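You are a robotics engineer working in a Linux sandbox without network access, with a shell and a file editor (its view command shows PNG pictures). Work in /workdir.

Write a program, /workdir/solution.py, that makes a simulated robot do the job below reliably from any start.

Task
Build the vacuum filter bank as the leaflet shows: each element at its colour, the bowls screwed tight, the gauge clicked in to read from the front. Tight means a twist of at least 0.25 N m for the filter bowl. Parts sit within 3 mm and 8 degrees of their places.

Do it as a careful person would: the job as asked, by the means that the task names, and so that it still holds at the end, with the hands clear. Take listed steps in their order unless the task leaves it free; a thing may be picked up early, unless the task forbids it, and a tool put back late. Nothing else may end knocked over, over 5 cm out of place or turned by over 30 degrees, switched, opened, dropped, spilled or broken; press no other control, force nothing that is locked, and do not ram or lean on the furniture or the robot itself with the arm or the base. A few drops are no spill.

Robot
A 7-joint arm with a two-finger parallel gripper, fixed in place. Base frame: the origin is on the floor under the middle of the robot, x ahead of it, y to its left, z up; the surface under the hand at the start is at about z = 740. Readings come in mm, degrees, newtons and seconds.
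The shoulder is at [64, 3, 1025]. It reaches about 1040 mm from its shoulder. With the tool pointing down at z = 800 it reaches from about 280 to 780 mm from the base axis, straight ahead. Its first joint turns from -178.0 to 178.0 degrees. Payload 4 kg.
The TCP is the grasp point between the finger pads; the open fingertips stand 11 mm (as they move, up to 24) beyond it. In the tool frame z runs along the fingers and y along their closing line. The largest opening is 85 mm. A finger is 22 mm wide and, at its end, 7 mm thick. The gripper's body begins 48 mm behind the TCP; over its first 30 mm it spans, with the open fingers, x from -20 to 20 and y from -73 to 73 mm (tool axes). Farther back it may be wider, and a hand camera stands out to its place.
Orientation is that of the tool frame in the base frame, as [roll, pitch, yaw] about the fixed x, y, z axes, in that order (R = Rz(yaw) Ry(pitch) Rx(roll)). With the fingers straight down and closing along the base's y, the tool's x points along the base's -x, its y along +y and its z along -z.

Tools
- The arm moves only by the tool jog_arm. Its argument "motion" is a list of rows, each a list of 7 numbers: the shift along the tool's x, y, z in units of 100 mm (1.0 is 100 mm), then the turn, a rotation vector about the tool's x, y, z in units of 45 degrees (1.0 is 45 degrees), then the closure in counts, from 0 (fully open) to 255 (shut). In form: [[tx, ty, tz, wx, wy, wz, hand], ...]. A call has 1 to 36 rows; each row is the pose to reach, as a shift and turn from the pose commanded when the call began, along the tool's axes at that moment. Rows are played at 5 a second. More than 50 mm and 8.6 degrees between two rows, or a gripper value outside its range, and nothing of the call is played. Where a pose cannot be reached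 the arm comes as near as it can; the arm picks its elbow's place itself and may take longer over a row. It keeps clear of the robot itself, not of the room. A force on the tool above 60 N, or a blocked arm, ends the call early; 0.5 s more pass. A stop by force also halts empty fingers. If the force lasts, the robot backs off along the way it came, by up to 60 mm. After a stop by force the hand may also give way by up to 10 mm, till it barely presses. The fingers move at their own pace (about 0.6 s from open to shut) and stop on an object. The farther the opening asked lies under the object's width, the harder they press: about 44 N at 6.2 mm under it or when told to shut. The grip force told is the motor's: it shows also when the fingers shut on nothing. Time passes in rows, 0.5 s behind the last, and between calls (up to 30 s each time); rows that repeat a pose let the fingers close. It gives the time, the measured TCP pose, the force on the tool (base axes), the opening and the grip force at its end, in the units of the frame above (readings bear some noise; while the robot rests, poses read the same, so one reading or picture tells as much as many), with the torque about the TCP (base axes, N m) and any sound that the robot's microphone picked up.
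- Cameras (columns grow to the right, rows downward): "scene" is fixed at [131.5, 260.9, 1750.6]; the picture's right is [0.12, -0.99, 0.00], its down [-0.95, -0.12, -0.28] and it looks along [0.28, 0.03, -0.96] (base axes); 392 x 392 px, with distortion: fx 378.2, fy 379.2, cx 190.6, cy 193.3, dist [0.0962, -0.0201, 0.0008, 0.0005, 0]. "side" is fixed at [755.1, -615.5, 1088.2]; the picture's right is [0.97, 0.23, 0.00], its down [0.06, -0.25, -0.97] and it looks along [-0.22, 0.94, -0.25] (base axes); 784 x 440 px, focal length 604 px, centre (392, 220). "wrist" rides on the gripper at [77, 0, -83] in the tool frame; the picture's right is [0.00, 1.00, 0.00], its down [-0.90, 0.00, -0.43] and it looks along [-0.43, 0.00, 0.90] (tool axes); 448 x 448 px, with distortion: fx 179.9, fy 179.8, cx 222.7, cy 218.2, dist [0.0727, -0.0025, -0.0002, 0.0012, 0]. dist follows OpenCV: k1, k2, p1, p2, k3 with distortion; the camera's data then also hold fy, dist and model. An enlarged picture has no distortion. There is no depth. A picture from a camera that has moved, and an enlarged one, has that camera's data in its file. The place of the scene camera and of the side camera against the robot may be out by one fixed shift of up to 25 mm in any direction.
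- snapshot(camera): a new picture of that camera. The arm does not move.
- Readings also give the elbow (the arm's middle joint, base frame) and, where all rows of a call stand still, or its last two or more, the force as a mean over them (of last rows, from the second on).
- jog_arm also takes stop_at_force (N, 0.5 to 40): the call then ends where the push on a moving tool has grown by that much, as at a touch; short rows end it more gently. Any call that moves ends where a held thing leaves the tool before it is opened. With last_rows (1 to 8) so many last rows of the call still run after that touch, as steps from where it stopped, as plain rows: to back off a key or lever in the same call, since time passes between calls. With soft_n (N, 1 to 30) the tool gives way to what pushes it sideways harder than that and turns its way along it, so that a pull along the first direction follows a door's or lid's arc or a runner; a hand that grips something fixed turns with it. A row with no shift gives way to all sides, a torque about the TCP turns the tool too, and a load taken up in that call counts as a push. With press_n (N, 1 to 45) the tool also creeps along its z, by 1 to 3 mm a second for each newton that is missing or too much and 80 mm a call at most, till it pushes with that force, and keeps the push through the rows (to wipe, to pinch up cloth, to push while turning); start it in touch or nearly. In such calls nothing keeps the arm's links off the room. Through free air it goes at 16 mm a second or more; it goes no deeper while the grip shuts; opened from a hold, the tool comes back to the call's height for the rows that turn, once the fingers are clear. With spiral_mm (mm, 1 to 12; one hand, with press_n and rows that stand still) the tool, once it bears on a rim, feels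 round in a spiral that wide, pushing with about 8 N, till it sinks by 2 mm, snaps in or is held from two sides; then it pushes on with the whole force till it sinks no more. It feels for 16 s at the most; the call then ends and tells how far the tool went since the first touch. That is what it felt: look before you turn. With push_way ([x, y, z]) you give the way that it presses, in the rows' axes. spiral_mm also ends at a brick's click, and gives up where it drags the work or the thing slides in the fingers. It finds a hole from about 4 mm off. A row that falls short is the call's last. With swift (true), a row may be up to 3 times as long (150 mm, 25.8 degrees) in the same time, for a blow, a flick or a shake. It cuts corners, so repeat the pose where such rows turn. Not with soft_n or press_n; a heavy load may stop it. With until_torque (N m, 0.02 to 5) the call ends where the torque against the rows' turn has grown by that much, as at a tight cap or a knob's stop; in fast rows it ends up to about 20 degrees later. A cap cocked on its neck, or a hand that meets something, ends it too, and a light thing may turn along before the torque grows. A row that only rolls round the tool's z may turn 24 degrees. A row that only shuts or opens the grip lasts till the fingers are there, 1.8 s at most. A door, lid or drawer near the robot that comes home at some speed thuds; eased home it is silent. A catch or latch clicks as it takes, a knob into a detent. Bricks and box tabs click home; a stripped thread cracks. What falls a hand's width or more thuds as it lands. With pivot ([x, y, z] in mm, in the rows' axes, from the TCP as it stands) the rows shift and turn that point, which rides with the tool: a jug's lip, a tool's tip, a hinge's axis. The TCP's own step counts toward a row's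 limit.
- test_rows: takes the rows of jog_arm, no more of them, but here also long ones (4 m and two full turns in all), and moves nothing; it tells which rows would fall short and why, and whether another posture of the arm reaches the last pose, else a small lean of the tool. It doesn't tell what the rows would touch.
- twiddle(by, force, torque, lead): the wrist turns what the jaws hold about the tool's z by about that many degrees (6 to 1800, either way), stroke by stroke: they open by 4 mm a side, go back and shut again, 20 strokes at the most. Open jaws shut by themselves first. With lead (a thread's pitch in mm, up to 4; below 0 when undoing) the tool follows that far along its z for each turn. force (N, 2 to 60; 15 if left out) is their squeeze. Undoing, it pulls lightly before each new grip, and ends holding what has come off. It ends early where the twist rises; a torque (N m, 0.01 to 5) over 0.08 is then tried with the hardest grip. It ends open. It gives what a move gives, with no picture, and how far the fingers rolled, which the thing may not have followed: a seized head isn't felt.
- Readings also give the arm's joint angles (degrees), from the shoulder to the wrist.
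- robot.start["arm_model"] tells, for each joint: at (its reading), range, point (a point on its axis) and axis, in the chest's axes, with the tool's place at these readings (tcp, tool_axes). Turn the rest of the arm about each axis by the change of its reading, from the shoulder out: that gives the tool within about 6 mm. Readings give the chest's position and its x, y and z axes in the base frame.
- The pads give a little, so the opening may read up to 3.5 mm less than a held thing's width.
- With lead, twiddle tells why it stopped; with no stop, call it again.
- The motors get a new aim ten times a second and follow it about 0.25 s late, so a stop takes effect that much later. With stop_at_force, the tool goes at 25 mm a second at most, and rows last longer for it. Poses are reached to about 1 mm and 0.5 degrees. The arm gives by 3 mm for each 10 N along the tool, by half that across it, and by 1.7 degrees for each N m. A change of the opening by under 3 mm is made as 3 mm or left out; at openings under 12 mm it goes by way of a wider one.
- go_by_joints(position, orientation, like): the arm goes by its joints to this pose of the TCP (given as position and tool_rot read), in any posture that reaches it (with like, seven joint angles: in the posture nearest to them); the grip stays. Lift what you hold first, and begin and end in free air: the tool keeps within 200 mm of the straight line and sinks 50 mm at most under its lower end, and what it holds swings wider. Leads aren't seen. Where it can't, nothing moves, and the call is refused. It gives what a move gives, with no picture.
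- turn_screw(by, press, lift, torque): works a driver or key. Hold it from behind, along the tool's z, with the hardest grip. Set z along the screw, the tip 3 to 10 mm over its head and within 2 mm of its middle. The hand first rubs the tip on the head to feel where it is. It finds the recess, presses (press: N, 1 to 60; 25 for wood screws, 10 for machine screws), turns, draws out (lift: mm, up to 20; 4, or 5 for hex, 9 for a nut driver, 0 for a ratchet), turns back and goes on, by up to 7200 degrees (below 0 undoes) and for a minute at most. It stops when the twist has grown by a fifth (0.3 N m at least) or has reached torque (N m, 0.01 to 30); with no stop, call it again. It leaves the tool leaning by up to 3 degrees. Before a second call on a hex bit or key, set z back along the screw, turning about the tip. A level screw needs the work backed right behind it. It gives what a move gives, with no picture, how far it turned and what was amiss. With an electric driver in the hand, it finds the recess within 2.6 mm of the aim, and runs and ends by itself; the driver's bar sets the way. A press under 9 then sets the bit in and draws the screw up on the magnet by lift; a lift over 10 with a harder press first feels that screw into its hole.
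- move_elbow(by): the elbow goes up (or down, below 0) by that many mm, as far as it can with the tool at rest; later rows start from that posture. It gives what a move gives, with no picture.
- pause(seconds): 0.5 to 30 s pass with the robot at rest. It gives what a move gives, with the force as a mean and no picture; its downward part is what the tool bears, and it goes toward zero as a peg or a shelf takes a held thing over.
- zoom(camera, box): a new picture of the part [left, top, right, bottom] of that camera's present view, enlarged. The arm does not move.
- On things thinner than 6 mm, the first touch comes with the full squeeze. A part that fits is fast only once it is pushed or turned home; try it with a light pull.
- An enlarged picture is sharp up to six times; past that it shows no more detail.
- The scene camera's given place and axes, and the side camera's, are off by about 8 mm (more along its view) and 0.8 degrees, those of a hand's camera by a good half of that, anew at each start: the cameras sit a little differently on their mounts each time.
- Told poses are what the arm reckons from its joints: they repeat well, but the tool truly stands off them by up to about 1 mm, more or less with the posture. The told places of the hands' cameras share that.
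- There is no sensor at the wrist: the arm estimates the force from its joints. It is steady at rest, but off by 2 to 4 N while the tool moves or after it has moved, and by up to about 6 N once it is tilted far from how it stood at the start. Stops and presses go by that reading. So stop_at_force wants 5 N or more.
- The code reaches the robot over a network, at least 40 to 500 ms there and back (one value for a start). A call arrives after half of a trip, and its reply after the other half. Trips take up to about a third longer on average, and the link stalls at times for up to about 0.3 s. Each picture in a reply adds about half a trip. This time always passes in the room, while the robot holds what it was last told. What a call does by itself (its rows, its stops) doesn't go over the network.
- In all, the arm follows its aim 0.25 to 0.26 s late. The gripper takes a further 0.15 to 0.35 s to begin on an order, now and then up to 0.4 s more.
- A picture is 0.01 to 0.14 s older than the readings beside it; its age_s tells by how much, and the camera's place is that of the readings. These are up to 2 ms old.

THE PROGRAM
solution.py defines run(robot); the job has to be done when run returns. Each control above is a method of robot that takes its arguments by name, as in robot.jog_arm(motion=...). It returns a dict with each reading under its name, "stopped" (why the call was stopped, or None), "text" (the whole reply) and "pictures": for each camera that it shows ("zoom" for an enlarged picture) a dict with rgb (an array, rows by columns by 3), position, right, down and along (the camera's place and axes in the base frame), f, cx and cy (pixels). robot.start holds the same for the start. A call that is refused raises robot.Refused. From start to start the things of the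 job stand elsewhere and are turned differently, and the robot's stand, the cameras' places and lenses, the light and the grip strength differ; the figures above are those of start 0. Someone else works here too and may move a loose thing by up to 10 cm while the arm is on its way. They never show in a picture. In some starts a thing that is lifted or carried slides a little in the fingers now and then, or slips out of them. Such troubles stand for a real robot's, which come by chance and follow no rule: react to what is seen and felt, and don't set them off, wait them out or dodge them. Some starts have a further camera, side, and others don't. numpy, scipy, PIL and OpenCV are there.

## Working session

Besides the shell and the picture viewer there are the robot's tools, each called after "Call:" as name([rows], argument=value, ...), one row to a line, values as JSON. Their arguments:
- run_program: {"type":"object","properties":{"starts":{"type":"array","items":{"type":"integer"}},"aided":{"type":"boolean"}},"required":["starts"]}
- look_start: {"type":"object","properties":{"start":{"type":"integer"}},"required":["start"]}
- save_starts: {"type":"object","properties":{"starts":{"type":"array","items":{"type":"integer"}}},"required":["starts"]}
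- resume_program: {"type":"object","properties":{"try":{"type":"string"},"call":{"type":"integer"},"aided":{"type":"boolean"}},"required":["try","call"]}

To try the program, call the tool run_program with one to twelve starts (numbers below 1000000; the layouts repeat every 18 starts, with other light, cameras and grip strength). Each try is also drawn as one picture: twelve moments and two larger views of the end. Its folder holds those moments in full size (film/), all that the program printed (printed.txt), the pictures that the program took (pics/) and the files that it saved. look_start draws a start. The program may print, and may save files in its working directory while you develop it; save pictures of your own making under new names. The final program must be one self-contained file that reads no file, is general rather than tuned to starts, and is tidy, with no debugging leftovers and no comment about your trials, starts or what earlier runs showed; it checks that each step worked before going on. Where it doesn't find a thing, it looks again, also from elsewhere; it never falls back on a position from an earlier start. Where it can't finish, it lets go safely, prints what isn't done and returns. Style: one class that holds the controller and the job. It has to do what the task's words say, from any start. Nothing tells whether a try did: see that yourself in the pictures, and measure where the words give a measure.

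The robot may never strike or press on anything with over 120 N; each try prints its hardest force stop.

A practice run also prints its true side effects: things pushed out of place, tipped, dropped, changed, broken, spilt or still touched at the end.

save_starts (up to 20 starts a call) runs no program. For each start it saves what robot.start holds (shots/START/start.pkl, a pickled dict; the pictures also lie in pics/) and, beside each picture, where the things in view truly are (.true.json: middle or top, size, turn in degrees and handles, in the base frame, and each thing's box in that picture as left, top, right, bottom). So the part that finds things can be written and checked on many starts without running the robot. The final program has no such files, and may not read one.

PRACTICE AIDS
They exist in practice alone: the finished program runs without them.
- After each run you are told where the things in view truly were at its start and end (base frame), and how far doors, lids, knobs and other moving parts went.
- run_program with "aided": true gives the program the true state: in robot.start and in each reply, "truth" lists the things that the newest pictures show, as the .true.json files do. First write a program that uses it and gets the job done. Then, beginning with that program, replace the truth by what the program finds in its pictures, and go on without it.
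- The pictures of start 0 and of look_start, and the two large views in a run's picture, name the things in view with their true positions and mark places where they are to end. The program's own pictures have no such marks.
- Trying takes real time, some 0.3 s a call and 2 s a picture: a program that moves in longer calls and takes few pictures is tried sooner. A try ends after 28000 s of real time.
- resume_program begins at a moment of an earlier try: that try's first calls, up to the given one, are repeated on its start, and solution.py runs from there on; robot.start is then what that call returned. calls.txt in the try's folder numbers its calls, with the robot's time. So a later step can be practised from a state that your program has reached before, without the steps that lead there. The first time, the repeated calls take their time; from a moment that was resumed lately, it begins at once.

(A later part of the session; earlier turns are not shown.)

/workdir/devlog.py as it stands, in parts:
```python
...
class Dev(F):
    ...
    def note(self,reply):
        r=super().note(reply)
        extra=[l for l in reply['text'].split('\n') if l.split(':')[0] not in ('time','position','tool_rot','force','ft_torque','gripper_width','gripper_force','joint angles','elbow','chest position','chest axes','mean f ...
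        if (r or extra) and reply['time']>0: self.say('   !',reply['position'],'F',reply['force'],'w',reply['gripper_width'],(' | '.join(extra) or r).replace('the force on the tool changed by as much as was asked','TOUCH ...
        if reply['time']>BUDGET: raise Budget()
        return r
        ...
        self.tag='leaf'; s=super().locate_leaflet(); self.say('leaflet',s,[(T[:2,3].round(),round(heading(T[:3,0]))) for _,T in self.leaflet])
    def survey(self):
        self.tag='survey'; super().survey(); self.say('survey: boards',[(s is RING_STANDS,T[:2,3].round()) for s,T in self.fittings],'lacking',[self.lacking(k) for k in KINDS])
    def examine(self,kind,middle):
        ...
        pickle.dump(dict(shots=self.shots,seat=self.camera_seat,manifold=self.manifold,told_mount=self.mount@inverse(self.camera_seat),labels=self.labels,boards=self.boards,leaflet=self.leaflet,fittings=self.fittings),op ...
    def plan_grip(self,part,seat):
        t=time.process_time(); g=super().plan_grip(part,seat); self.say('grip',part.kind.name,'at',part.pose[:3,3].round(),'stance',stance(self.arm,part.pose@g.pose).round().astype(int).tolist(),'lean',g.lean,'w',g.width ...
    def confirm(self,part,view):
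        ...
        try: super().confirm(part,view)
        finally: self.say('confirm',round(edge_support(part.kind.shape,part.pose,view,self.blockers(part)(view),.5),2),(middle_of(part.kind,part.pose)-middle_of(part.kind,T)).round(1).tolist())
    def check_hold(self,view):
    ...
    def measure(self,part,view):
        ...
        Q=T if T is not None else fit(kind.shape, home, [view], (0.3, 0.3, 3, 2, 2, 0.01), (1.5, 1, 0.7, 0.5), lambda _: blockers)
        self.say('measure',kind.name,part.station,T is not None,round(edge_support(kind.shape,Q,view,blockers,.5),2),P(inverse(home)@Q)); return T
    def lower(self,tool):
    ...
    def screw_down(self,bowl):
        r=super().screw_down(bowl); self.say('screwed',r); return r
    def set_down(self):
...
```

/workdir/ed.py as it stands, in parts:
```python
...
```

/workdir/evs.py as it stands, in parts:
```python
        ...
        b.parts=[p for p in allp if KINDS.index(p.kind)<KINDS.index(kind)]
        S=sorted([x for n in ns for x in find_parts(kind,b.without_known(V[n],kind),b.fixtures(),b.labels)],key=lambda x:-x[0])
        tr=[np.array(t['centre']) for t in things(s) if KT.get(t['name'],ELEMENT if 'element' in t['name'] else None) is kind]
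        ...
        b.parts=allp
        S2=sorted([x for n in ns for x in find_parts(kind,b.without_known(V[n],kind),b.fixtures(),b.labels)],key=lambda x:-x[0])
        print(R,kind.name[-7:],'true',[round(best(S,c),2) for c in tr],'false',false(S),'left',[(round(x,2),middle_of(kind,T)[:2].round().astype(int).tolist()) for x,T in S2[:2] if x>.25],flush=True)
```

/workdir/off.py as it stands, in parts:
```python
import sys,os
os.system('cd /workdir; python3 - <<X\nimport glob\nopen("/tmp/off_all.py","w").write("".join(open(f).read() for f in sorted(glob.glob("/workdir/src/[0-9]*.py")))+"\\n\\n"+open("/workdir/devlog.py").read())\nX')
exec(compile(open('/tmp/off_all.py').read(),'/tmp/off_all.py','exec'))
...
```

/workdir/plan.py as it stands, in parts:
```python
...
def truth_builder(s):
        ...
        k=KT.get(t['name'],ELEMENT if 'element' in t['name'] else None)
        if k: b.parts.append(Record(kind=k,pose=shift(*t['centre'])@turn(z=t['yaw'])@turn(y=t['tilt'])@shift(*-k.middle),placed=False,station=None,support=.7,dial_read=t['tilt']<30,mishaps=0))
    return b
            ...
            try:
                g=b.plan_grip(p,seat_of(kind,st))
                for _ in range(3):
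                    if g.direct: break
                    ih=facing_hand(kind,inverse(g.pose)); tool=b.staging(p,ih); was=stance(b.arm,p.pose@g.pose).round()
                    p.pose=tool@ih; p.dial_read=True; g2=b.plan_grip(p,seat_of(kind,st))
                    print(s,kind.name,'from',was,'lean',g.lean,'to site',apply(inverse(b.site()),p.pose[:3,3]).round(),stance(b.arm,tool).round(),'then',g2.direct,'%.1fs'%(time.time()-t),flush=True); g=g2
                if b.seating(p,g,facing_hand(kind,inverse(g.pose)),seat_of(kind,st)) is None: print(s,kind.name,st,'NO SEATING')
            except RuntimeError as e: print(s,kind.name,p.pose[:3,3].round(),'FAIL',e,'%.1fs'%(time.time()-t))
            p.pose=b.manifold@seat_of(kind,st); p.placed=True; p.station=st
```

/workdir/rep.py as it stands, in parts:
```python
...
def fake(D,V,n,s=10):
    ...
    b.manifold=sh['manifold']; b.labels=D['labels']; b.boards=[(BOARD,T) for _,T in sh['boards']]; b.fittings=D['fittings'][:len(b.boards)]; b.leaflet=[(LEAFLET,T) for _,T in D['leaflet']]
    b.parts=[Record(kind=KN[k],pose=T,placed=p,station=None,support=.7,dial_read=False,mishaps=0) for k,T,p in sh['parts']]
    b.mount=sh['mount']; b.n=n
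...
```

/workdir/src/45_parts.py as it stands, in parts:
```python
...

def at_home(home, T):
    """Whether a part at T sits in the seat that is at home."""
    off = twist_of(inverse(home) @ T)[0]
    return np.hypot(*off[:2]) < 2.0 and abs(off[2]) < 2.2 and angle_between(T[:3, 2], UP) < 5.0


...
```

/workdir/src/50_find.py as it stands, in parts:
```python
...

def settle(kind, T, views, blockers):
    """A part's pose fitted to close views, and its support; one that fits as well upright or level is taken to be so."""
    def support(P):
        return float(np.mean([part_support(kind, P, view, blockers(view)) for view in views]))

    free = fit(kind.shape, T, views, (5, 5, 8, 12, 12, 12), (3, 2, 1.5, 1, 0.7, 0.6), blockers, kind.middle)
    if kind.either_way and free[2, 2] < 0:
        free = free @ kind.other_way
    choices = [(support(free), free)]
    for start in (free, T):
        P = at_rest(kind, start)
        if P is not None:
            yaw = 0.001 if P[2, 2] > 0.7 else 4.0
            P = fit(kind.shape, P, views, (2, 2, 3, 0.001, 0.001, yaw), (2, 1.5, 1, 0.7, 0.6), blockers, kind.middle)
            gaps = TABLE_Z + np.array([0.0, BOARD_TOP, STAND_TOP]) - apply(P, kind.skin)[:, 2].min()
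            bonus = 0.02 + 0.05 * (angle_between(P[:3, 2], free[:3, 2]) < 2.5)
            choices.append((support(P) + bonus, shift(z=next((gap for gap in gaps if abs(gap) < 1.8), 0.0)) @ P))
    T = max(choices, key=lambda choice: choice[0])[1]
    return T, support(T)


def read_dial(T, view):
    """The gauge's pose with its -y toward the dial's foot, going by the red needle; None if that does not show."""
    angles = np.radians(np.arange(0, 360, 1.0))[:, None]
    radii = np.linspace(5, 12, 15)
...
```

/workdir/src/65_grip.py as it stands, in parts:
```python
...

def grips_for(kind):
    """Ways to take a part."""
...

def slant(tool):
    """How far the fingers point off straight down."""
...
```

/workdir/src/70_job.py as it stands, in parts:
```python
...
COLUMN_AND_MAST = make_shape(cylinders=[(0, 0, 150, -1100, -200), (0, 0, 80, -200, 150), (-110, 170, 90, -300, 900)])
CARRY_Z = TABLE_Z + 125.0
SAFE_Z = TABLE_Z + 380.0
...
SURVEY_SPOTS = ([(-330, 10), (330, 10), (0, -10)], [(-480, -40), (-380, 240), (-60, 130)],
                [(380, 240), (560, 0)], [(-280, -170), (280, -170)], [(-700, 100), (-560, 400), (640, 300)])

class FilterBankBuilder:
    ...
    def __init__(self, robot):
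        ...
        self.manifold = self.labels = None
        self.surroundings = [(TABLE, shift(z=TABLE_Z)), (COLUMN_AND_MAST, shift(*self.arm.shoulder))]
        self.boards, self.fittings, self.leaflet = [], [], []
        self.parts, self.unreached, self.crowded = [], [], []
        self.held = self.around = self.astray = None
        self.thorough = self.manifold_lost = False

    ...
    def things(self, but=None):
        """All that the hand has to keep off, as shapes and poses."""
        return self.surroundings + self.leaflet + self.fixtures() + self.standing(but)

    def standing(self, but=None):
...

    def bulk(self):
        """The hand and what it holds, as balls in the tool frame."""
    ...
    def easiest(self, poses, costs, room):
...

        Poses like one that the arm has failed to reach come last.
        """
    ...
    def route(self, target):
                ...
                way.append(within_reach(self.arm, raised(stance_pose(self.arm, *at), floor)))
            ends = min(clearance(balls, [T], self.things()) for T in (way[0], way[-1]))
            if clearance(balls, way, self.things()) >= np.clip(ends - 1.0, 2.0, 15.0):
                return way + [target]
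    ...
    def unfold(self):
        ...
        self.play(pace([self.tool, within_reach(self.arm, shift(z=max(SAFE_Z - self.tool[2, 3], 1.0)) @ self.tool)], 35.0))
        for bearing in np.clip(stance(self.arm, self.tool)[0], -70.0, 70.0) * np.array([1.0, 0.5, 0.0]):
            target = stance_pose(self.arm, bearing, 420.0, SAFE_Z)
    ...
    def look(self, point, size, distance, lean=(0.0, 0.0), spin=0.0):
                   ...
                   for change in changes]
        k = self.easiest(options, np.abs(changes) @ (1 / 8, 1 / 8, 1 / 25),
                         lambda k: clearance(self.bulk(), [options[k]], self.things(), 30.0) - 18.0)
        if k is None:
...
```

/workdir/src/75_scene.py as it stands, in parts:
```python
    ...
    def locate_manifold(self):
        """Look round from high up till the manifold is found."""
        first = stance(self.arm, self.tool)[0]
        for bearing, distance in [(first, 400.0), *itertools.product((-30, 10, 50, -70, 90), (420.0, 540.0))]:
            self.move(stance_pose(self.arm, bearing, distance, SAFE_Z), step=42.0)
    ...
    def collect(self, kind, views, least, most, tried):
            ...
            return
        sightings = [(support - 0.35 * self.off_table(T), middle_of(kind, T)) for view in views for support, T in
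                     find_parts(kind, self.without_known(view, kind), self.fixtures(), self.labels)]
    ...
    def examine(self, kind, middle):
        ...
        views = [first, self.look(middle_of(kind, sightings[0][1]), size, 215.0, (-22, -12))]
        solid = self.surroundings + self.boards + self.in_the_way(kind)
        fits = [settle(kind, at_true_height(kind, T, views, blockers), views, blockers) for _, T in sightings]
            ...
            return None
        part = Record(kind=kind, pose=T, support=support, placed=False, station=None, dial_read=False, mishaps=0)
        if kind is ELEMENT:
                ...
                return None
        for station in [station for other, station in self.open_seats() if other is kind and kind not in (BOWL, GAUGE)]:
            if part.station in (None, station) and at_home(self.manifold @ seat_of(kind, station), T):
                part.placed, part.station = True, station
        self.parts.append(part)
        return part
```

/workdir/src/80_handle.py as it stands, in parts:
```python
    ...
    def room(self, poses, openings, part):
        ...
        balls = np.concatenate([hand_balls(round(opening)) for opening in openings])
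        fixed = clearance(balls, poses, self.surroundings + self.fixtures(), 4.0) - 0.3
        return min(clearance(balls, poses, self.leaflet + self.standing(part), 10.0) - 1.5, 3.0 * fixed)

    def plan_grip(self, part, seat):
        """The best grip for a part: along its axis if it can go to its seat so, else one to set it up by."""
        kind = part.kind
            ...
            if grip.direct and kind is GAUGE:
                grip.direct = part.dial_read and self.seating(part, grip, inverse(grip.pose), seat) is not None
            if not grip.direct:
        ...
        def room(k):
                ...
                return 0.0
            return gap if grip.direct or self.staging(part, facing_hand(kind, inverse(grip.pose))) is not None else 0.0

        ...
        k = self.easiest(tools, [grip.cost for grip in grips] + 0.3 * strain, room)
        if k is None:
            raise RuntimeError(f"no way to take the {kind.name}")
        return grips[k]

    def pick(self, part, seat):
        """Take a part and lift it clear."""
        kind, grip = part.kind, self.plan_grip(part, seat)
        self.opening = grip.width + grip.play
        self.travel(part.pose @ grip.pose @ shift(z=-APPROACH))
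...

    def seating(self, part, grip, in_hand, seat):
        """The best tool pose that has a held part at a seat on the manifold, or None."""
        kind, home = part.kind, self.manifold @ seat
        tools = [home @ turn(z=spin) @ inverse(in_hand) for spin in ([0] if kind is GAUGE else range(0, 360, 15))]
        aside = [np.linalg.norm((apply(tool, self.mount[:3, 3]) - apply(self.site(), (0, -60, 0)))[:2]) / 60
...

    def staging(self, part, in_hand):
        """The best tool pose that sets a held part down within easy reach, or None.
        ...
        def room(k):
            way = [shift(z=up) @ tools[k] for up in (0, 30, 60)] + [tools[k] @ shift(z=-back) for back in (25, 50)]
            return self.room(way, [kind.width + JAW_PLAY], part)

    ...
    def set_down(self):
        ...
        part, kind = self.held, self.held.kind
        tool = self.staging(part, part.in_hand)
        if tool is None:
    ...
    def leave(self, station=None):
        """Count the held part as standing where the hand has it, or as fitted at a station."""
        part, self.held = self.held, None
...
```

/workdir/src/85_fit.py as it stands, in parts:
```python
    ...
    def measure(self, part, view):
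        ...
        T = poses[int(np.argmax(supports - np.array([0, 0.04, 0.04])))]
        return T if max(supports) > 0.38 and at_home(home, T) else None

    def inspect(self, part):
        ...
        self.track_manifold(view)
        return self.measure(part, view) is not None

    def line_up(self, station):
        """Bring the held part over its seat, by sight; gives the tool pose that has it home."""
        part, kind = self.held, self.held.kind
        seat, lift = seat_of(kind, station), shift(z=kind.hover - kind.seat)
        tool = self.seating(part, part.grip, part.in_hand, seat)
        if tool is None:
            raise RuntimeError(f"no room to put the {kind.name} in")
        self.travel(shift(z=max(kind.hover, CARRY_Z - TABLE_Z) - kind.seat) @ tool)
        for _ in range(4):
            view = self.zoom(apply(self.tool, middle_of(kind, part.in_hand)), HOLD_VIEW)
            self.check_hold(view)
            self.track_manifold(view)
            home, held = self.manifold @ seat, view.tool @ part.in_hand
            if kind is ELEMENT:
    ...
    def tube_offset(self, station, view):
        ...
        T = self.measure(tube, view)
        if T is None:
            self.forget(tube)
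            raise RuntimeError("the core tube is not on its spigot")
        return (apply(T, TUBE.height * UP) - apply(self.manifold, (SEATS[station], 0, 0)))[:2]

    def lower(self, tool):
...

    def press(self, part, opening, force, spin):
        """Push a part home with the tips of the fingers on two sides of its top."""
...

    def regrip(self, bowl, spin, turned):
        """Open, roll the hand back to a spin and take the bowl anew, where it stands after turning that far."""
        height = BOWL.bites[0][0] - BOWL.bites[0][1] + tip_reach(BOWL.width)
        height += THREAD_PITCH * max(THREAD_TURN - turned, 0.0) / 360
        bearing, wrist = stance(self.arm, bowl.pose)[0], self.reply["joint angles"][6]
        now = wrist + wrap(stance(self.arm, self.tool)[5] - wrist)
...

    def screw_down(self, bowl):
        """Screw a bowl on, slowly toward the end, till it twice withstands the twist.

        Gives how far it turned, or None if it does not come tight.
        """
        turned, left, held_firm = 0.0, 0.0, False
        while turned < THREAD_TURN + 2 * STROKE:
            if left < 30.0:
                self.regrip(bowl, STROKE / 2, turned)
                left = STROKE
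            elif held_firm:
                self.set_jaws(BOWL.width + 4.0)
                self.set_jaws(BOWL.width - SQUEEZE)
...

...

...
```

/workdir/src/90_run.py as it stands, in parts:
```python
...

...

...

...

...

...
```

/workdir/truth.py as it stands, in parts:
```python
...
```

```bash
cd /workdir && python3 - <<'E'
exec(open('/workdir/ed.py').read())
# ---- settle
method('50','settle','''
def settle(kind, T, views, blockers):
    """A part's pose fitted to close views, and its support; one that fits as well at rest is taken to be so."""
    def support(P):
        return float(np.mean([part_support(kind, P, view, blockers(view)) for view in views]))

    def lowest(P):
        return apply(P, kind.skin)[:, 2].min() - TABLE_Z

    def refit(P, rise):
        spread = (2, 2, rise, 0.001, 0.001, 0.001 if P[2, 2] > 0.7 else 4.0)
        return fit(kind.shape, P, views, spread, (2, 1.5, 1, 0.7, 0.6), blockers, kind.middle)

    free = fit(kind.shape, T, views, (5, 5, 8, 12, 12, 12), (3, 2, 1.5, 1, 0.7, 0.6), blockers, kind.middle)
    if kind.either_way and free[2, 2] < 0:
        free = free @ kind.other_way
    choices = [(0.0, free)]
    for P in [refit(P, 3.0) for P in (at_rest(kind, free), at_rest(kind, T)) if P is not None]:
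        bonus = 0.02 + 0.05 * (angle_between(P[:3, 2], free[:3, 2]) < 2.5)
        gap = min((level - lowest(P) for level in (0.0, BOARD_TOP, STAND_TOP)), key=abs)
        choices += [(bonus, P), (bonus + 0.06, refit(shift(z=gap) @ P, 0.001))]
    T = max(choices, key=lambda choice: choice[0] + support(choice[1]) - (lowest(choice[1]) < -1.5))[1]
    return T, support(T)
''')
sub('45','''def at_home(home, T):
    """Whether a part at T sits in the seat that is at home."""
    off = twist_of(inverse(home) @ T)[0]
    return np.hypot(*off[:2]) < 2.0 and abs(off[2]) < 2.2 and angle_between(T[:3, 2], UP) < 5.0
''','''def at_home(kind, home, T):
    """Whether a part at T sits in the seat that is at home."""
    off, height = twist_of(inverse(home) @ T)[0], 4.5 if kind in (TUBE, ELEMENT) else 2.4
    return np.hypot(*off[:2]) < 2.0 and abs(off[2]) < height and angle_between(T[:3, 2], UP) < 5.0
''')
# ---- grips
sub('65','''def grips_for(kind):''','''def end_grips(kind):
    """A part with flat ends that lies against something can be taken by these ends."""
    return [make_grip(shift(*kind.middle) @ turn(x=90) @ shift(x=aside, z=depth - tip_reach(kind.height)),
                      kind.height, 8.0 + abs(aside) / 6 + 2.0 * (depth == 0), lean=90.0)
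            for aside in (0, -6, 6) for depth in (0.3 * kind.width, 0)]


def grips_for(kind):''')
sub('65','''    return grips


def slant''','''    return grips + (end_grips(kind) if kind in (TUBE, ELEMENT) else [])


def slant''')
# ---- job
sub('70','''CARRY_Z = TABLE_Z''','''# The bench stands in a corner; in the frame of the board with the ring stands: its top, and the walls with a margin.
BENCH = np.array([(-385.0, -215.0), (1000.0, 600.0)])
WALLS = make_shape(boxes=[((-900, -1200, -700), (-325, 1200, 1200)), ((-900, -1200, -700), (-270, -250, 1200)),
                          ((-900, 560, -700), (1500, 900, 1200))])
CARRY_Z = TABLE_Z''')
sub('70','[(-700, 100), (-560, 400), (640, 300)])','[(-540, 90), (-500, 400), (640, 300)])')
sub('70','''        self.surroundings = [(TABLE, shift(z=TABLE_Z)), (COLUMN_AND_MAST, shift(*self.arm.shoulder))]
''','')
sub('70','''        return self.surroundings + self.leaflet + self.fixtures() + self.standing(but)
''','''        return self.surroundings() + self.leaflet + self.fixtures() + self.standing(but)

    def surroundings(self):
        walls = [] if self.manifold is None else [(WALLS, self.bench())]
        return [(TABLE, shift(z=TABLE_Z)), (COLUMN_AND_MAST, shift(*self.arm.shoulder))] + walls
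''')
sub('70','''    def bulk(self):''','''    def bench(self):
        """The pose of the board with the ring stands; till that is found, a guess from the manifold beside it."""
        return next((T for shape, T in self.fittings if shape is RING_STANDS), self.site() @ shift(x=-320.0))

    def bulk(self):''')
sub('70','''            ends = min(clearance(balls, [T], self.things()) for T in (way[0], way[-1]))
            if clearance(balls, way, self.things()) >= np.clip(ends - 1.0, 2.0, 15.0):''','''            things = [thing for thing in self.things() if clearance(balls, way[:1], [thing], 3.0) > 2.0]
            if clearance(balls, way, things) >= np.clip(clearance(balls, [way[0], way[-1]], things) - 1.0, 2.0, 15.0):''')
sub('70','np.clip(stance(self.arm, self.tool)[0], -70.0, 70.0)','np.clip(stance(self.arm, self.tool)[0], -55.0, 55.0)')
sub('70','''        k = self.easiest(options, np.abs(changes) @ (1 / 8, 1 / 8, 1 / 25),
''','''        around = point + np.array(list(itertools.product((-15, 15), (-15, 15), (0, 15))))
        hidden = [np.any([hidden_by(shape, apply(inverse(T), around), apply(inverse(T) @ option, self.mount[:3, 3]))
                          for shape, T in self.leaflet] or [[False]], axis=0).mean() for option in options]
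        k = self.easiest(options, np.abs(changes) @ (1 / 8, 1 / 8, 1 / 25) + 10.0 * np.array(hidden),
''')
# ---- scene
sub('75','''        first = stance(self.arm, self.tool)[0]
        for bearing, distance in [(first, 400.0), *itertools.product((-30, 10, 50, -70, 90), (420.0, 540.0))]:''','''        first = np.clip(stance(self.arm, self.tool)[0], -45.0, 45.0)
        for bearing, distance in [(first, 400.0), *itertools.product((10, 42, -25, -60), (420.0, 500.0))]:''')
method('75','without_known','''
    def without_known(self, view, kind, on_fixtures):
        """The view with what is known already left out; a ring may lie right on a fixed thing."""
        known = self.standing() if kind is RING or on_fixtures else self.in_the_way(kind)
        return blanked(view, [view.hand] + [(BOARD_RIM, T) for _, T in self.boards] + self.leaflet + known)
''')
method('75','survey','''
    def survey(self, thorough=False):
        """Look over the table till no part is lacking, first where one has gone astray."""
        rounds = [apply(self.site(), [(x, y, 0) for x, y in spots]) for spots in SURVEY_SPOTS]
        if self.astray is not None:
            rounds, self.astray, thorough = [[self.astray]] + rounds, None, True
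        for spots in rounds:
            if not any(map(self.lacking, KINDS)):
                return
            views = []
            for spot in spots:
                self.persist(lambda: views.append(self.look(spot, 440.0, 380.0, (0, -8))), tries=2)
            for view in views:
                if len(self.boards) < 2:
                    self.note_board(view)
                self.recheck(view)
            tried = {kind.name: [] for kind in KINDS}
            for rule, kind in itertools.product([(0.42, 7, False), (0.3, 2, False)] + [(0.45, 2, True)] * thorough, KINDS):
                self.collect(kind, views, tried[kind.name], *rule)

    def recheck(self, view):
        """Examine anew the loose parts that a wide view ought to show and does not."""
        for part in [part for part in self.parts if not part.placed and part is not self.held]:
            kind, blockers = part.kind, self.blockers(but=part)(view) + self.leaflet
            T = fit(kind.shape, part.pose, [view], (1.5, 1.5, 0.01, 0.01, 0.01, 0.01), (2.5, 1.5), lambda _: blockers)
            if visible_edges(kind.shape, T, view, blockers)[2] > 0.6 and part_support(kind, T, view, blockers) < 0.3:
                self.forget(part)
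                self.persist(self.examine, kind, middle_of(kind, part.pose))
''')
method('75','collect','''
    def collect(self, kind, views, tried, least, most, on_fixtures):
        """Examine up to so many sightings of a kind in wide views, the likeliest first, till none of it is lacking."""
        if not self.lacking(kind):
            return
        sightings = [(support, middle_of(kind, T)) for view in views for support, T in
                     find_parts(kind, self.without_known(view, kind, on_fixtures), self.fixtures(), self.labels)]
        for support, middle in sorted(sightings, key=lambda sighting: -sighting[0]):
            taken = tried + [middle_of(part.kind, part.pose) for part in self.parts if not part.placed]
            if support < least or not self.lacking(kind) or not most:
                break
            if self.on_bench(middle) and all(np.linalg.norm((middle - other)[:2]) > 0.4 * kind.width + 8 for other in taken):
                tried.append(middle)
                most -= 1
                self.persist(self.examine, kind, middle, tries=2)
''')
method('75','off_table','''
    def on_bench(self, point):
        local = apply(inverse(self.bench()), point)[:2]
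        return np.all(local > BENCH[0]) and np.all(local < BENCH[1])
''')
sub('75','solid = self.surroundings + self.boards + self.in_the_way(kind)','solid = self.boards + self.in_the_way(kind)')
sub('75','placed=False, station=None,','placed=False, done=False, station=None,')
sub('75','''        for station in [station for other, station in self.open_seats() if other is kind and kind not in (BOWL, GAUGE)]:
            if part.station in (None, station) and at_home(self.manifold @ seat_of(kind, station), T):
                part.placed, part.station = True, station
''','''        for station in range(len(STATIONS)) if kind in (RING, TUBE, ELEMENT) else ():
            if part.station in (None, station) and at_home(kind, self.manifold @ seat_of(kind, station), T):
                part.placed, part.done, part.station = True, True, station
''')
sub('70','        self.thorough = self.manifold_lost = False','        self.manifold_lost = False')
# ---- handling
sub('80','self.surroundings + self.fixtures(), 4.0)','self.surroundings() + self.fixtures(), 4.0)')
sub('80','"""The best grip for a part: along its axis if it can go to its seat so, else one to set it up by."""','"""The best grip for a part, or None: along its axis if it can go to its seat so, else one to set it up by."""')
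sub('80','def plan_grip(self, part, seat):','def plan_grip(self, part):')
sub('80','self.seating(part, grip, inverse(grip.pose), seat) is not None','self.seating(part, grip, inverse(grip.pose), SOCKET) is not None')
sub('80','self.staging(part, facing_hand(kind, inverse(grip.pose))) is not None','self.staging(part, grip, facing_hand(kind, inverse(grip.pose))) is not None')
sub('80','''        if k is None:
            raise RuntimeError(f"no way to take the {kind.name}")
        return grips[k]

    def pick(self, part, seat):
        """Take a part and lift it clear."""
        kind, grip = part.kind, self.plan_grip(part, seat)
''','''        return None if k is None else grips[k]

    def make_way(self, part):
        """Set aside the loose neighbour that keeps the hand from a part; if there is none, forget the part."""
        known = self.parts
        gaps = [(clearance(part.kind.balls, [part.pose], [(other.kind.shape, other.pose)], 80.0), other) for other in known
                if other is not part and not other.placed and other.kind is not RING]
        near = [other for gap, other in sorted(gaps, key=lambda pair: pair[0]) if gap < 80.0]
        self.parts = [other for other in known if not any(other is neighbour for neighbour in near)]
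        helps = bool(near) and self.plan_grip(part) is not None
        self.parts = known
        for other in near if helps else ():
            grip = self.plan_grip(other)
            if grip is not None:
                self.crowded.append(middle_of(part.kind, part.pose))
                self.pick(other, grip)
                self.set_down()
                return
        self.forget(part)
        raise RuntimeError(f"no way to take the {part.kind.name}")

    def pick(self, part, grip):
        """Take a part and lift it clear."""
        kind = part.kind
''')
sub('80','''    def seating(self, part, grip, in_hand, seat):
        """The best tool pose that has a held part at a seat on the manifold, or None."""
        kind, home = part.kind, self.manifold @ seat
''','''    def seating(self, part, grip, in_hand, station):
        """The best tool pose that has a held part at its seat on the manifold, or None."""
        kind, home = part.kind, self.manifold @ seat_of(part.kind, station)
''')
sub('80','def staging(self, part, in_hand):','def staging(self, part, grip, in_hand):')
sub('80','self.room(way, [kind.width + JAW_PLAY], part)','self.room(way, [grip.width + grip.play], part)')
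sub('80','tool = self.staging(part, part.in_hand)','tool = self.staging(part, part.grip, part.in_hand)')
sub('80','''        """Count the held part as standing where the hand has it, or as fitted at a station."""''','''        """Count the held part as standing where the hand has it, or as placed at a station."""''')
# ---- fitting
sub('85','at_home(home, T)','at_home(kind, home, T)')
sub('85','''        return self.measure(part, view) is not None

''','''        return self.measure(part, view) is not None

    def verify(self, part):
        """Whether a placed part is at its seat, and the gauge reads from the front, seen from up to three sides."""
        for lean in ((0, -20), (25, -10), (-25, -10)):
            view = self.look(middle_of(part.kind, part.pose), HOLD_VIEW, 220.0, lean)
            self.track_manifold(view)
            T = self.measure(part, view)
            if T is not None and part.kind is GAUGE:
                T = read_dial(T, view)
            if T is not None and abs(heading((inverse(self.manifold) @ T)[:3, 0])) < 8.0:
                return True
        return False

''')
sub('85','tool = self.seating(part, part.grip, part.in_hand, seat)','tool = self.seating(part, part.grip, part.in_hand, station)')
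sub('85','''        if T is None:
            self.forget(tube)
            raise RuntimeError("the core tube is not on its spigot")
        return (apply(T, TUBE.height * UP) - apply(self.manifold, (SEATS[station], 0, 0)))[:2]
''','''        if T is None and self.held.mishaps < 2:
            tube.done = False
            raise RuntimeError("the core tube is not seen on its spigot")
        return np.zeros(2) if T is None else (apply(T, TUBE.height * UP) - tube.pose[:3, 3])[:2]
''')
s=open('/workdir/src/85_fit.py').read()
a=s.index('    def press(self'); b=s.index('    def regrip(self'); c=s.index('    def screw_down(self')
s=s[:a]+'''    def insert(self, station):
        """Put the held part onto its seat and let go of it; the hand stays round a bowl."""
        part, kind = self.held, self.held.kind
        tool, self.heard = self.line_up(station), ""
        if kind is RING:
            self.move(shift(z=RING.hover - RING.seat - 5.0) @ tool)
            self.feel(shift(z=part.grip.short) @ tool, step=3.5)
        else:
            self.lower(tool)
            if kind is GAUGE:
                self.feel(shift(z=-2.5 - GIVE * CLICK_FORCE) @ self.tool, CLICK_FORCE, 1.0)
            self.ease_off()
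        if kind is BOWL:
            self.leave(station)
            self.around, part.turned = BOWL.width + JAW_PLAY, 0.0
        else:
            self.let_go(station)

    def hover_over(self, part):
        """Bring the empty hand back over a placed part, unless it is there."""
        tool = self.seating(part, make_grip(POINT_DOWN, part.kind.width, 0.0, short=55.0), inverse(shift(z=part.kind.height) @ POINT_DOWN), part.station)
        if tool is None:
            raise RuntimeError(f"no room over the {part.kind.name}")
        self.travel(shift(z=75.0) @ tool)
        self.track_manifold(self.zoom(middle_of(part.kind, part.pose), HOLD_VIEW))

    def press(self, part, opening, force, roll=0.0):
        """Push a part home with the tips of the fingers on two sides of its top, the hand rolled by that much."""
        top = apply(part.pose, part.kind.height * UP)
        tool = shift(*top) @ shift(z=tip_reach(opening)) @ turn(z=heading(self.tool[:3, 0]) + roll) @ POINT_DOWN
        self.opening = opening
        self.move(shift(z=45.0) @ tool)
        self.move(shift(z=24.0) @ tool)
        self.feel(shift(z=-2.0 - GIVE * force) @ tool, force, 2.5)
        self.ease_off()
        self.move(shift(z=50.0) @ tool)

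    def secure_ring(self, ring):
        """Press a ring down onto the shoulder of its boss, if need be crosswise too."""
        for roll in (0.0, -90.0):
            self.press(ring, RING_PRESS_OPENING, 10.0, roll * np.sign(self.reply["joint angles"][6]))
            if self.inspect(ring):
                return True
        return self.verify(ring)

    def secure_gauge(self, gauge):
        """Push the gauge on till it has clicked."""
        for force in (34.0, 40.0):
            if "snap" not in self.heard:
                self.press(gauge, GAUGE_PRESS_OPENING, force)
        return "snap" in self.heard and (self.inspect(gauge) or self.verify(gauge))

'''+s[b:c]+'''    def screw_down(self, bowl):
        """Screw a bowl on, slowly toward the end; tells whether it has come to withstand the twist twice."""
        left, held_firm = 0.0, False
        while bowl.turned < THREAD_TURN + 2 * STROKE:
            if left < 30.0:
                self.regrip(bowl, STROKE / 2)
                left = STROKE
            elif held_firm:
                self.set_jaws(BOWL.width + 4.0)
                self.set_jaws(BOWL.width - SQUEEZE)
            easy = THREAD_TURN - 100.0 - bowl.turned
            by, step = (min(left, easy), 8.0) if easy > 20.0 and not held_firm else (min(left, 100.0), 3.0)
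            angle, stopped = self.twist(bowl, by, step)
            if stopped and held_firm and angle < 12.0:
                return True
            bowl.turned, left, held_firm = bowl.turned + angle, left - angle, stopped
        return False

    def secure_bowl(self, bowl):
        """Screw a bowl tight; one that jams early is taken off again."""
        if self.around is None:
            self.around = BOWL.width + JAW_PLAY
            self.set_jaws(self.around)
            if self.feel(shift(*apply(bowl.pose, bowl_grip_height(bowl.turned) * UP) - self.tool[:3, 3]) @ self.tool):
                raise RuntimeError("the hand does not go round the filter bowl")
        tight = self.screw_down(bowl)
        if tight and bowl.turned < THREAD_TURN - 360.0:
            self.note(self.robot.twiddle(by=-(bowl.turned + 360.0), force=40.0, lead=-THREAD_PITCH))
            if self.width < BOWL.width + 2.0:
                bowl.placed, bowl.station, self.held, self.around = False, None, bowl, None
                raise RuntimeError("the filter bowl has jammed on its thread")
            tight = False
        self.set_jaws(BOWL.width + JAW_PLAY)
        self.move(shift(z=55.0) @ self.tool, step=12.0)
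        self.around = None
        return tight

    def secure(self, part):
        """With the hand at a placed part: make it fast, if it needs that; tells whether it is home."""
        if part.kind in (TUBE, ELEMENT):
            return self.inspect(part) or self.verify(part)
        return (self.secure_ring if part.kind is RING else self.secure_bowl if part.kind is BOWL else self.secure_gauge)(part)
'''
open('/workdir/src/85_fit.py','w').write(s)
sub('85','''    def regrip(self, bowl, spin, turned):
        """Open, roll the hand back to a spin and take the bowl anew, where it stands after turning that far."""
        height = BOWL.bites[0][0] - BOWL.bites[0][1] + tip_reach(BOWL.width)
        height += THREAD_PITCH * max(THREAD_TURN - turned, 0.0) / 360
''','''    def regrip(self, bowl, spin):
        """Open, roll the hand back to a spin and take the bowl anew."""
        height = bowl_grip_height(bowl.turned)
''')
sub('65','''def slant(tool):''','''def bowl_grip_height(turned):
    """The TCP's height over the seat, for a grip on a bowl that has been screwed on by so many degrees."""
    at, depth = BOWL.bites[0]
    return at - depth + tip_reach(BOWL.width) + THREAD_PITCH * max(THREAD_TURN - turned, 0.0) / 360


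def slant(tool):''')
method('85','hover_over','''
    def hover_over(self, part):
        """Bring the hand back over a placed part, as it stood when it had let go of it."""
        tool = self.seating(part, part.grip, part.in_hand, part.station)
        if tool is None:
            raise RuntimeError(f"no room over the {part.kind.name}")
        self.travel(shift(z=part.grip.short + 55.0) @ tool)
        self.track_manifold(self.zoom(middle_of(part.kind, part.pose), HOLD_VIEW))
''')
# ---- run
sub('90','''                if not self.fitted(kind, station)]''','''                if not (self.fitted(kind, station) and self.fitted(kind, station).done)]''')
sub('90','''            self.thorough = True
            self.survey()
            self.thorough = False
''','''            self.survey(thorough=True)
''')
method('90','fetch','''
    def fetch(self, kind, station):
        """Get a part for a seat into the hand, along its axis; one that lies or is far off is set up first."""
        part = self.held
        if part and (part.mishaps > 1 or not part.grip.direct or not any(part is p for p in self.candidates(kind, station))):
            self.set_down()
        part = self.held
        for _ in range(6):
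            part = part or self.seek(kind, station)
            if self.held or not part:
                return
            part.mishaps += 1
            grip = self.plan_grip(part)
            if grip is None:
                self.make_way(part)
                continue
            self.pick(part, grip)
            part.mishaps = 0
            if not grip.direct:
                part = self.set_down()
        if not self.held:
            raise RuntimeError(f"the {kind.name} does not come to stand within reach")
''')
method('90','install','''
    def install(self, kind, station):
        """Fill a seat, or go on with the part that is on it."""
        if self.manifold_lost:
            self.regain_manifold()
        part = self.fitted(kind, station)
        if part and kind in (TUBE, ELEMENT):
            part.done = self.verify(part)
        elif part:
            self.hover_over(part)
            part.done = self.secure(part)
        else:
            self.fetch(kind, station)
            part = self.held
            if not part:
                return
            part.mishaps += 1
            self.insert(station)
            part.done = self.secure(part)
        if not part.done:
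            self.forget(part)
            raise RuntimeError(f"the {kind.name} is not home")
''')
method('90','review','''
    def review(self):
        """Look over the finished bank; what is not at its seat counts as not done."""
        for part in self.parts:
            if part.kind in (BOWL, GAUGE) and part.done:
                part.done = self.verify(part)
''')
# ---- dev
sub('devlog.py','''        r=super().note(reply)
        extra=[l for l in reply['text'].split('\\n') if l.split(':')[0] not in (''','''        r=super().note(reply)
        if 'out of reach' in reply['text']: self.say('   q',np.round(reply['joint angles']).astype(int).tolist())
        extra=[l for l in reply['text'].split('\\n') if l.split(':')[0] not in ('hardest press of base, trunk or arm so far','stops so far',''')
sub('devlog.py',"def survey(self):\n        self.tag='survey'; super().survey();","def survey(self,**k):\n        self.tag='survey'; self.say('survey begins',k,self.astray); super().survey(**k);")
sub('devlog.py',"""    def plan_grip(self,part,seat):
        t=time.process_time(); g=super().plan_grip(part,seat); self.say(""","""    def make_way(self,part):
        self.say('make_way',part.kind.name); super().make_way(part)
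    def forget(self,part):
        self.say('forget',part.kind.name); super().forget(part)
    def verify(self,part):
        r=super().verify(part); self.say('verify',part.kind.name,r); return r
    def plan_grip(self,part):
        t=time.process_time(); g=super().plan_grip(part)
        if g is None: self.say('NO GRIP',part.kind.name,'%.1fs'%(time.process_time()-t)); return
        self.say(""")
sub('devlog.py',"self.say('screwed',r)","self.say('screwed',r,round(bowl.turned))")
sub('devlog.py',"round(edge_support(part.kind.shape,part.pose,view,self.blockers(part)(view),.5),2)","round(part_support(part.kind,part.pose,view,self.blockers(part)(view),.5),2)")
sub('devlog.py',"round(edge_support(kind.shape,Q,view,blockers,.5),2)","round(part_support(kind,Q,view,blockers,.5),2)")
sub('rep.py',"placed=p,","placed=p,done=p,")
sub('plan.py',"placed=False,","placed=False,done=False,")
sub('evs.py',"S=sorted([x for n in ns for x in find_parts(kind,b.without_known(V[n],kind),","S=sorted([x for n in ns for x in find_parts(kind,b.without_known(V[n],kind,False),")
sub('evs.py',"S2=sorted([x for n in ns for x in find_parts(kind,b.without_known(V[n],kind),","S2=sorted([x for n in ns for x in find_parts(kind,b.without_known(V[n],kind,False),")
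s=open('plan.py').read().replace("b.plan_grip(p,seat_of(kind,st))","b.plan_grip(p)").replace("b.staging(p,ih)","b.staging(p,g,ih)").replace("inverse(g.pose)),seat_of(kind,st))","inverse(g.pose)),st)").replace("except RuntimeError as e","except AttributeError as e"); open('plan.py','w').write(s)
E
cat > /tmp/u.py <<'E'
exec(open('/workdir/rep.py').read())
def ex(R,n,kind,m):
    D,V=load(R); b=fake(D,V,n); t=time.time()
    p=b.examine(kind,np.array(m,float))
    print(R,n,m,'->',p and (middle_of(kind,p.pose).round(1),p.pose[:3,2].round(2),round(p.support,2)),b.n-n,round(time.time()-t,1))
    if p:
        t=time.time(); g=b.plan_grip(p); print('   grip',g and (g.width,g.lean,g.cost,stance(b.arm,p.pose@g.pose).round(),inverse(g.pose)[:3,3].round()),round(time.time()-t,1))
ex('041_start30',73,TUBE,[418,614,750])
ex('041_start30',82,TUBE,[420,618,747])
ex('041_start30',140,TUBE,[417,615,747])
ex('041_start32',23,TUBE,[703,59,756])
ex('041_start32',19,TUBE,[356,211,763])
ex('041_start32',35,GAUGE,[634,-4,764])
ex('041_start32',31,BOWL,[766,15,779])
ex('041_start32',13,RING,[186,424,759])
ex('041_start32',25,ELEMENT,[305,499,768])
ex('041_start22',202,TUBE,[309,554,755])
ex('041_start22',200,ELEMENT,[148,738,761])
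ex('041_start22',242,ELEMENT,[411,631,765])
E
python3 /tmp/u.py
```

```text
041_start30 73 [418, 614, 750] -> (array([418.8, 617.5, 747.9]), array([-0.67,  0.74,  0.  ]), 0.49) 2 5.4
   grip (np.float64(50.0), 90.0, 34.140625, array([ 60., 709., 768.,  -5., -14., -18.]), array([ 0., 25., 21.])) 1.5
041_start30 82 [420, 618, 747] -> (array([418.3, 616.3, 747.9]), array([ 0.71, -0.7 , -0.  ]), 0.67) 2 6.3
   grip (np.float64(50.0), 90.0, 34.140625, array([ 60., 708., 768.,  -4., -15., -14.]), array([  0., -25.,  21.])) 1.5
041_start30 140 [417, 615, 747] -> (array([418.4, 617.2, 747.9]), array([-0.69,  0.73,  0.  ]), 0.54) 2 4.4
   grip (np.float64(50.0), 90.0, 34.140625, array([ 60., 709., 768.,  -4., -14., -17.]), array([ 0., 25., 21.])) 0.9
041_start32 23 [703, 59, 756] -> None 1 0.2
041_start32 19 [356, 211, 763] -> (array([351.4, 211.2, 765. ]), array([ 0., -0.,  1.]), 0.82) 2 3.7
   grip (16.0, 0, 1.3667426981882657e-15, array([ 36., 360., 791.,   0.,   0.,   7.]), array([ 0.,  0., 51.])) 0.2
041_start32 35 [634, -4, 764] -> (array([633.8,  -1.7, 769.1]), array([-0., -0.,  1.]), 0.74) 2 3.4
   grip (40.0, 0, 0.0, array([ -0., 574., 790.,   0.,  -0.,   5.]), array([ 0.,  0., 39.])) 0.5
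041_start32 31 [766, 15, 779] -> (array([768.3,  12.2, 782.2]), array([-0.,  0.,  1.]), 0.62) 2 2.7
   grip (49.0, 15, 12.23062505381359, array([  1., 705., 807.,  -1., -15.,  -2.]), array([-12.,   0.,  58.])) 0.1
041_start32 13 [186, 424, 759] -> (array([185.5, 425. , 761.3]), array([-0.,  0.,  1.]), 0.84) 2 1.8
   grip (9.0, 0.0, 0.640000063029517, array([ 78., 451., 778., -31.,   9., -16.]), array([-0., 17., 34.])) 0.1
041_start32 25 [305, 499, 768] -> (array([305.2, 497.8, 769. ]), array([ 0., -0.,  1.]), 0.75) 2 2.4
   grip (32.9, 0, 5.011389893356975e-15, array([ 64., 555., 792.,   0.,  -0.,   6.]), array([ 0.,  0., 44.])) 0.1
041_start22 202 [309, 554, 755] -> (array([309.8, 553.9, 755.9]), array([-0.98, -0.19,  0.  ]), 0.7) 2 4.9
   grip (16.0, 75, 15.390625010720303, array([ 65., 615., 779.,  12.,   9., -54.]), array([17.,  0., 19.])) 0.4
041_start22 200 [148, 738, 761] -> (array([149.7, 738. , 764.4]), array([-0.21,  0.22,  0.95]), 0.8) 2 2.1
   grip (32.9, 30, 12.53803054869906, array([ 83., 742., 787.,  -3., -17.,  22.]), array([-15.,   0.,  40.])) 0.1
041_start22 242 [411, 631, 765] -> (array([415.6, 655.3, 756.1]), array([0.13, 0.99, 0.  ]), 0.74) 2 2.0
   grip (32.9, 60, 14.50250010573614, array([  61.,  729.,  773.,   11.,  -28., -159.]), array([11., -0., 13.])) 4.3
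```

```bash
cd /workdir && python3 - <<'E'
exec(open('/workdir/ed.py').read())
sub('50',"        choices += [(bonus, P), (bonus + 0.06, refit(shift(z=gap) @ P, 0.001))]","        choices += [(bonus + 0.06, refit(shift(z=gap) @ P, 0.001))] + [(bonus, P)] * int(abs(gap) > 1.8)")
sub('65',"8.0 + abs(aside) / 6 + 2.0","8.0 + abs(aside) / 30 + 2.0")
import re
for f in ('70_job','80_handle'):
    s=open('src/%s.py'%f).read().replace('self.unreached','self.shunned'); open('src/%s.py'%f,'w').write(s)
sub('70',"Poses like one that the arm has failed to reach come last.","Poses like one that has failed before come last.")
sub('80','''            self.forget(part)
            raise RuntimeError(f"the hand met''','''            self.shunned.append(grasp)
            self.forget(part)
            raise RuntimeError(f"the hand met''')
sub('80','''            self.forget(part)
            raise RuntimeError(f"the jaws did not''','''            self.shunned.append(grasp)
            self.forget(part)
            raise RuntimeError(f"the jaws did not''')
E
cat > /tmp/u.py <<'E'
exec(open('/workdir/rep.py').read())
rng=np.random.default_rng(0); A=collections.defaultdict(list); B=collections.defaultdict(list)
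for R in sys.argv[1:]:
    D,V=load(R); b=fake(D,V,V.tags.index('confirm'))
    for n in [k for k,t in enumerate(V.tags) if t=='survey'][:3]:
        view=V[n]
        for part in b.parts:
            kind, blockers = part.kind, b.blockers(but=part)(view) + b.leaflet
            for out,P in ((A,part.pose),(B,shift(*unit(rng.normal(size=2))*rng.uniform(12,40))@part.pose)):
                T = fit(kind.shape, P, [view], (1.5, 1.5, 0.01, 0.01, 0.01, 0.01), (2.5, 1.5), lambda _: blockers)
                if visible_edges(kind.shape, T, view, blockers)[2] > 0.6: out[kind.name].append(round(part_support(kind, T, view, blockers),2))
for k in A: print(k,len(A[k]),'true low',sorted(A[k])[:6],'moved high',sorted(B[k])[-6:])
E
python3 /tmp/u.py 041_start{18,20,21,22,25,26,27,30,31,33,35}; python3 plan.py 0 2 4 5 6 7 9 12 13 14
```

```text
seal ring 36 true low [0.65, 0.67, 0.68, 0.69, 0.69, 0.71] moved high [0.1, 0.11, 0.13, 0.14, 0.16, 0.16]
core tube 24 true low [0.53, 0.6, 0.6, 0.62, 0.62, 0.64] moved high [0.13, 0.15, 0.16, 0.18, 0.18, 0.24]
filter element 32 true low [0.63, 0.65, 0.65, 0.69, 0.7, 0.73] moved high [0.1, 0.1, 0.11, 0.11, 0.14, 0.17]
filter bowl 33 true low [0.5, 0.52, 0.52, 0.52, 0.54, 0.56] moved high [0.18, 0.2, 0.21, 0.23, 0.24, 0.25]
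vacuum gauge 11 true low [0.5, 0.57, 0.57, 0.58, 0.59, 0.59] moved high [0.11, 0.12, 0.13, 0.17, 0.2, 0.2]
0 filter bowl from [  3. 685. 785.  -1.   1.  35.] lean 90 to site [254. -63.  34.] [  5. 560. 786.   0.   0.  95.] then False 0.2s
0 filter bowl from [  6. 559. 784. -30.  -2.  94.] lean 60 to site [225. -75.   8.] [  1. 539. 801.  59.  10.  99.] then True 0.2s
0 filter bowl from [ -4. 740. 783.  25. -18.  53.] lean 60 to site [225. -75.   8.] [   1.  535.  801.   59.  -11. -101.] then True 0.2s
2 filter bowl from [ 12. 596. 784.  31.  -4. -97.] lean 60 to site [210.  90.   8.] [ 21. 556. 795.  59.  10.  99.] then True 0.5s
2 vacuum gauge from [ 11. 543. 779.   5.  19. -15.] lean 30 to site [225.  45.   8.] [ 19. 516. 785. -29.  -6. -79.] then True 0.4s
4 core tube from [  74.  747.  770.   13.   -7. -119.] lean 75 to site [-105.  120.    0.] [ 53. 628. 778.  75.  -4.  87.] then True 7.4s
4 filter element from [ 83. 742. 788.  -1. -13.  15.] lean 30 to site [-270.    0.    8.] [ 73. 553. 791.  28. -12.  67.] then True 0.2s
4 filter bowl from [  22.  576.  781.   26.  -38. -146.] lean 45 to site [225.  15.   8.] [ 21. 586. 804.  44.   7.  99.] then True 2.1s
5 filter element from [ 79. 825. 783.   2. -30.   4.] lean 30 to site [-285.  -30.    8.] [ 74. 557. 791.  27. -12.  66.] then True 0.4s
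5 filter bowl from [ 24. 617. 783. -24. -20. 130.] lean 60 to site [225.  75.   8.] [ 22. 596. 801. -59.  -8. -82.] then True 0.2s
5 vacuum gauge from [ 14. 552. 785. -10.  14.  36.] lean 75 to site [420. -30.   8.] [ -2. 599. 779.  74. -11.  82.] then True 1.0s
6 filter element from [ 72. 758. 784.  -0. -15.  -1.] lean 15 to site [-285.    0.    8.] [ 63. 579. 792.  -6. -14. -23.] then True 0.2s
6 filter bowl from [  3. 738. 807.   0. -15.   1.] lean 15 to site [210. -15.   8.] [ 11. 539. 807.  -8. -13. -31.] then True 0.2s
7 core tube from [ 81. 630. 771.  -7. -13. 152.] lean 75 to site [ 180. -105.    8.] [  8. 493. 774.  75.   2.  92.] then True 7.6s
7 filter bowl from [  4. 744. 807.  -0. -15.  -1.] lean 15 to site [210. -60.   8.] [ 11. 544. 807.  -8. -13. -31.] then True 0.2s
7 vacuum gauge from [  5. 657. 780.   1.   1. -47.] lean 90 to site [195. -51.  28.] [ 10. 547. 781.   0.   0. -90.] then False 0.2s
7 vacuum gauge from [  9. 547. 779.  30.   0. -89.] lean 60 to site [210. -60.   8.] [ 10. 547. 780.  60.   0.  90.] then True 0.5s
9 core tube from [ 38. 229. 790.   3.  30.  -5.] lean 30 to site [-210.  150.    0.] [  2. 507. 790. -18.  24.  38.] then True 0.4s
9 filter bowl from [-57. 704. 785.   7. -12.  28.] lean 105 to site [247. -26.  34.] [-49. 548. 786.  15.  -0.  89.] then False 0.3s
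9 filter bowl from [-49. 548. 786. -15.   0.  89.] lean 75 to site [210. -90.   8.] [-59. 484. 798.  74.  11.  99.] then True 0.5s
12 core tube from [ 63. 786. 791.  -1. -15.  -4.] lean 15 to site [-150.  105.    0.] [ 57. 555. 791.  -9. -12. -37.] then True 0.4s
13 filter element from [ 79. 760. 792.   1. -15.   3.] lean 15 to site [-270.  -75.    8.] [ 72. 599. 792.  -3. -15. -12.] then True 0.2s
13 filter bowl from [ 12. 711. 807.   1. -15.   5.] lean 15 to site [ 225. -105.    8.] [ 21. 534. 807. -10. -11. -41.] then True 0.1s
14 core tube from [  71.  675.  770.   14.   -6. -114.] lean 75 to site [-195.  150.    0.] [ 53. 617. 778.  75.  -4.  87.] then True 3.9s
14 filter bowl from [  1. 706. 807.  -0. -15.  -1.] lean 15 to site [210. -75.   8.] [  8. 531. 807. -11. -10. -48.] then True 0.2s
14 filter bowl from [  6. 650. 785.  -0.   1.   8.] lean 90 to site [236. -97.  34.] [ 10. 533. 786.   0.   0.  90.] then False 0.2s
14 filter bowl from [ 10. 533. 784. -30.   0.  90.] lean 60 to site [210. -75.   8.] [  7. 534. 801.  60.   3.  93.] then True 0.2s
```

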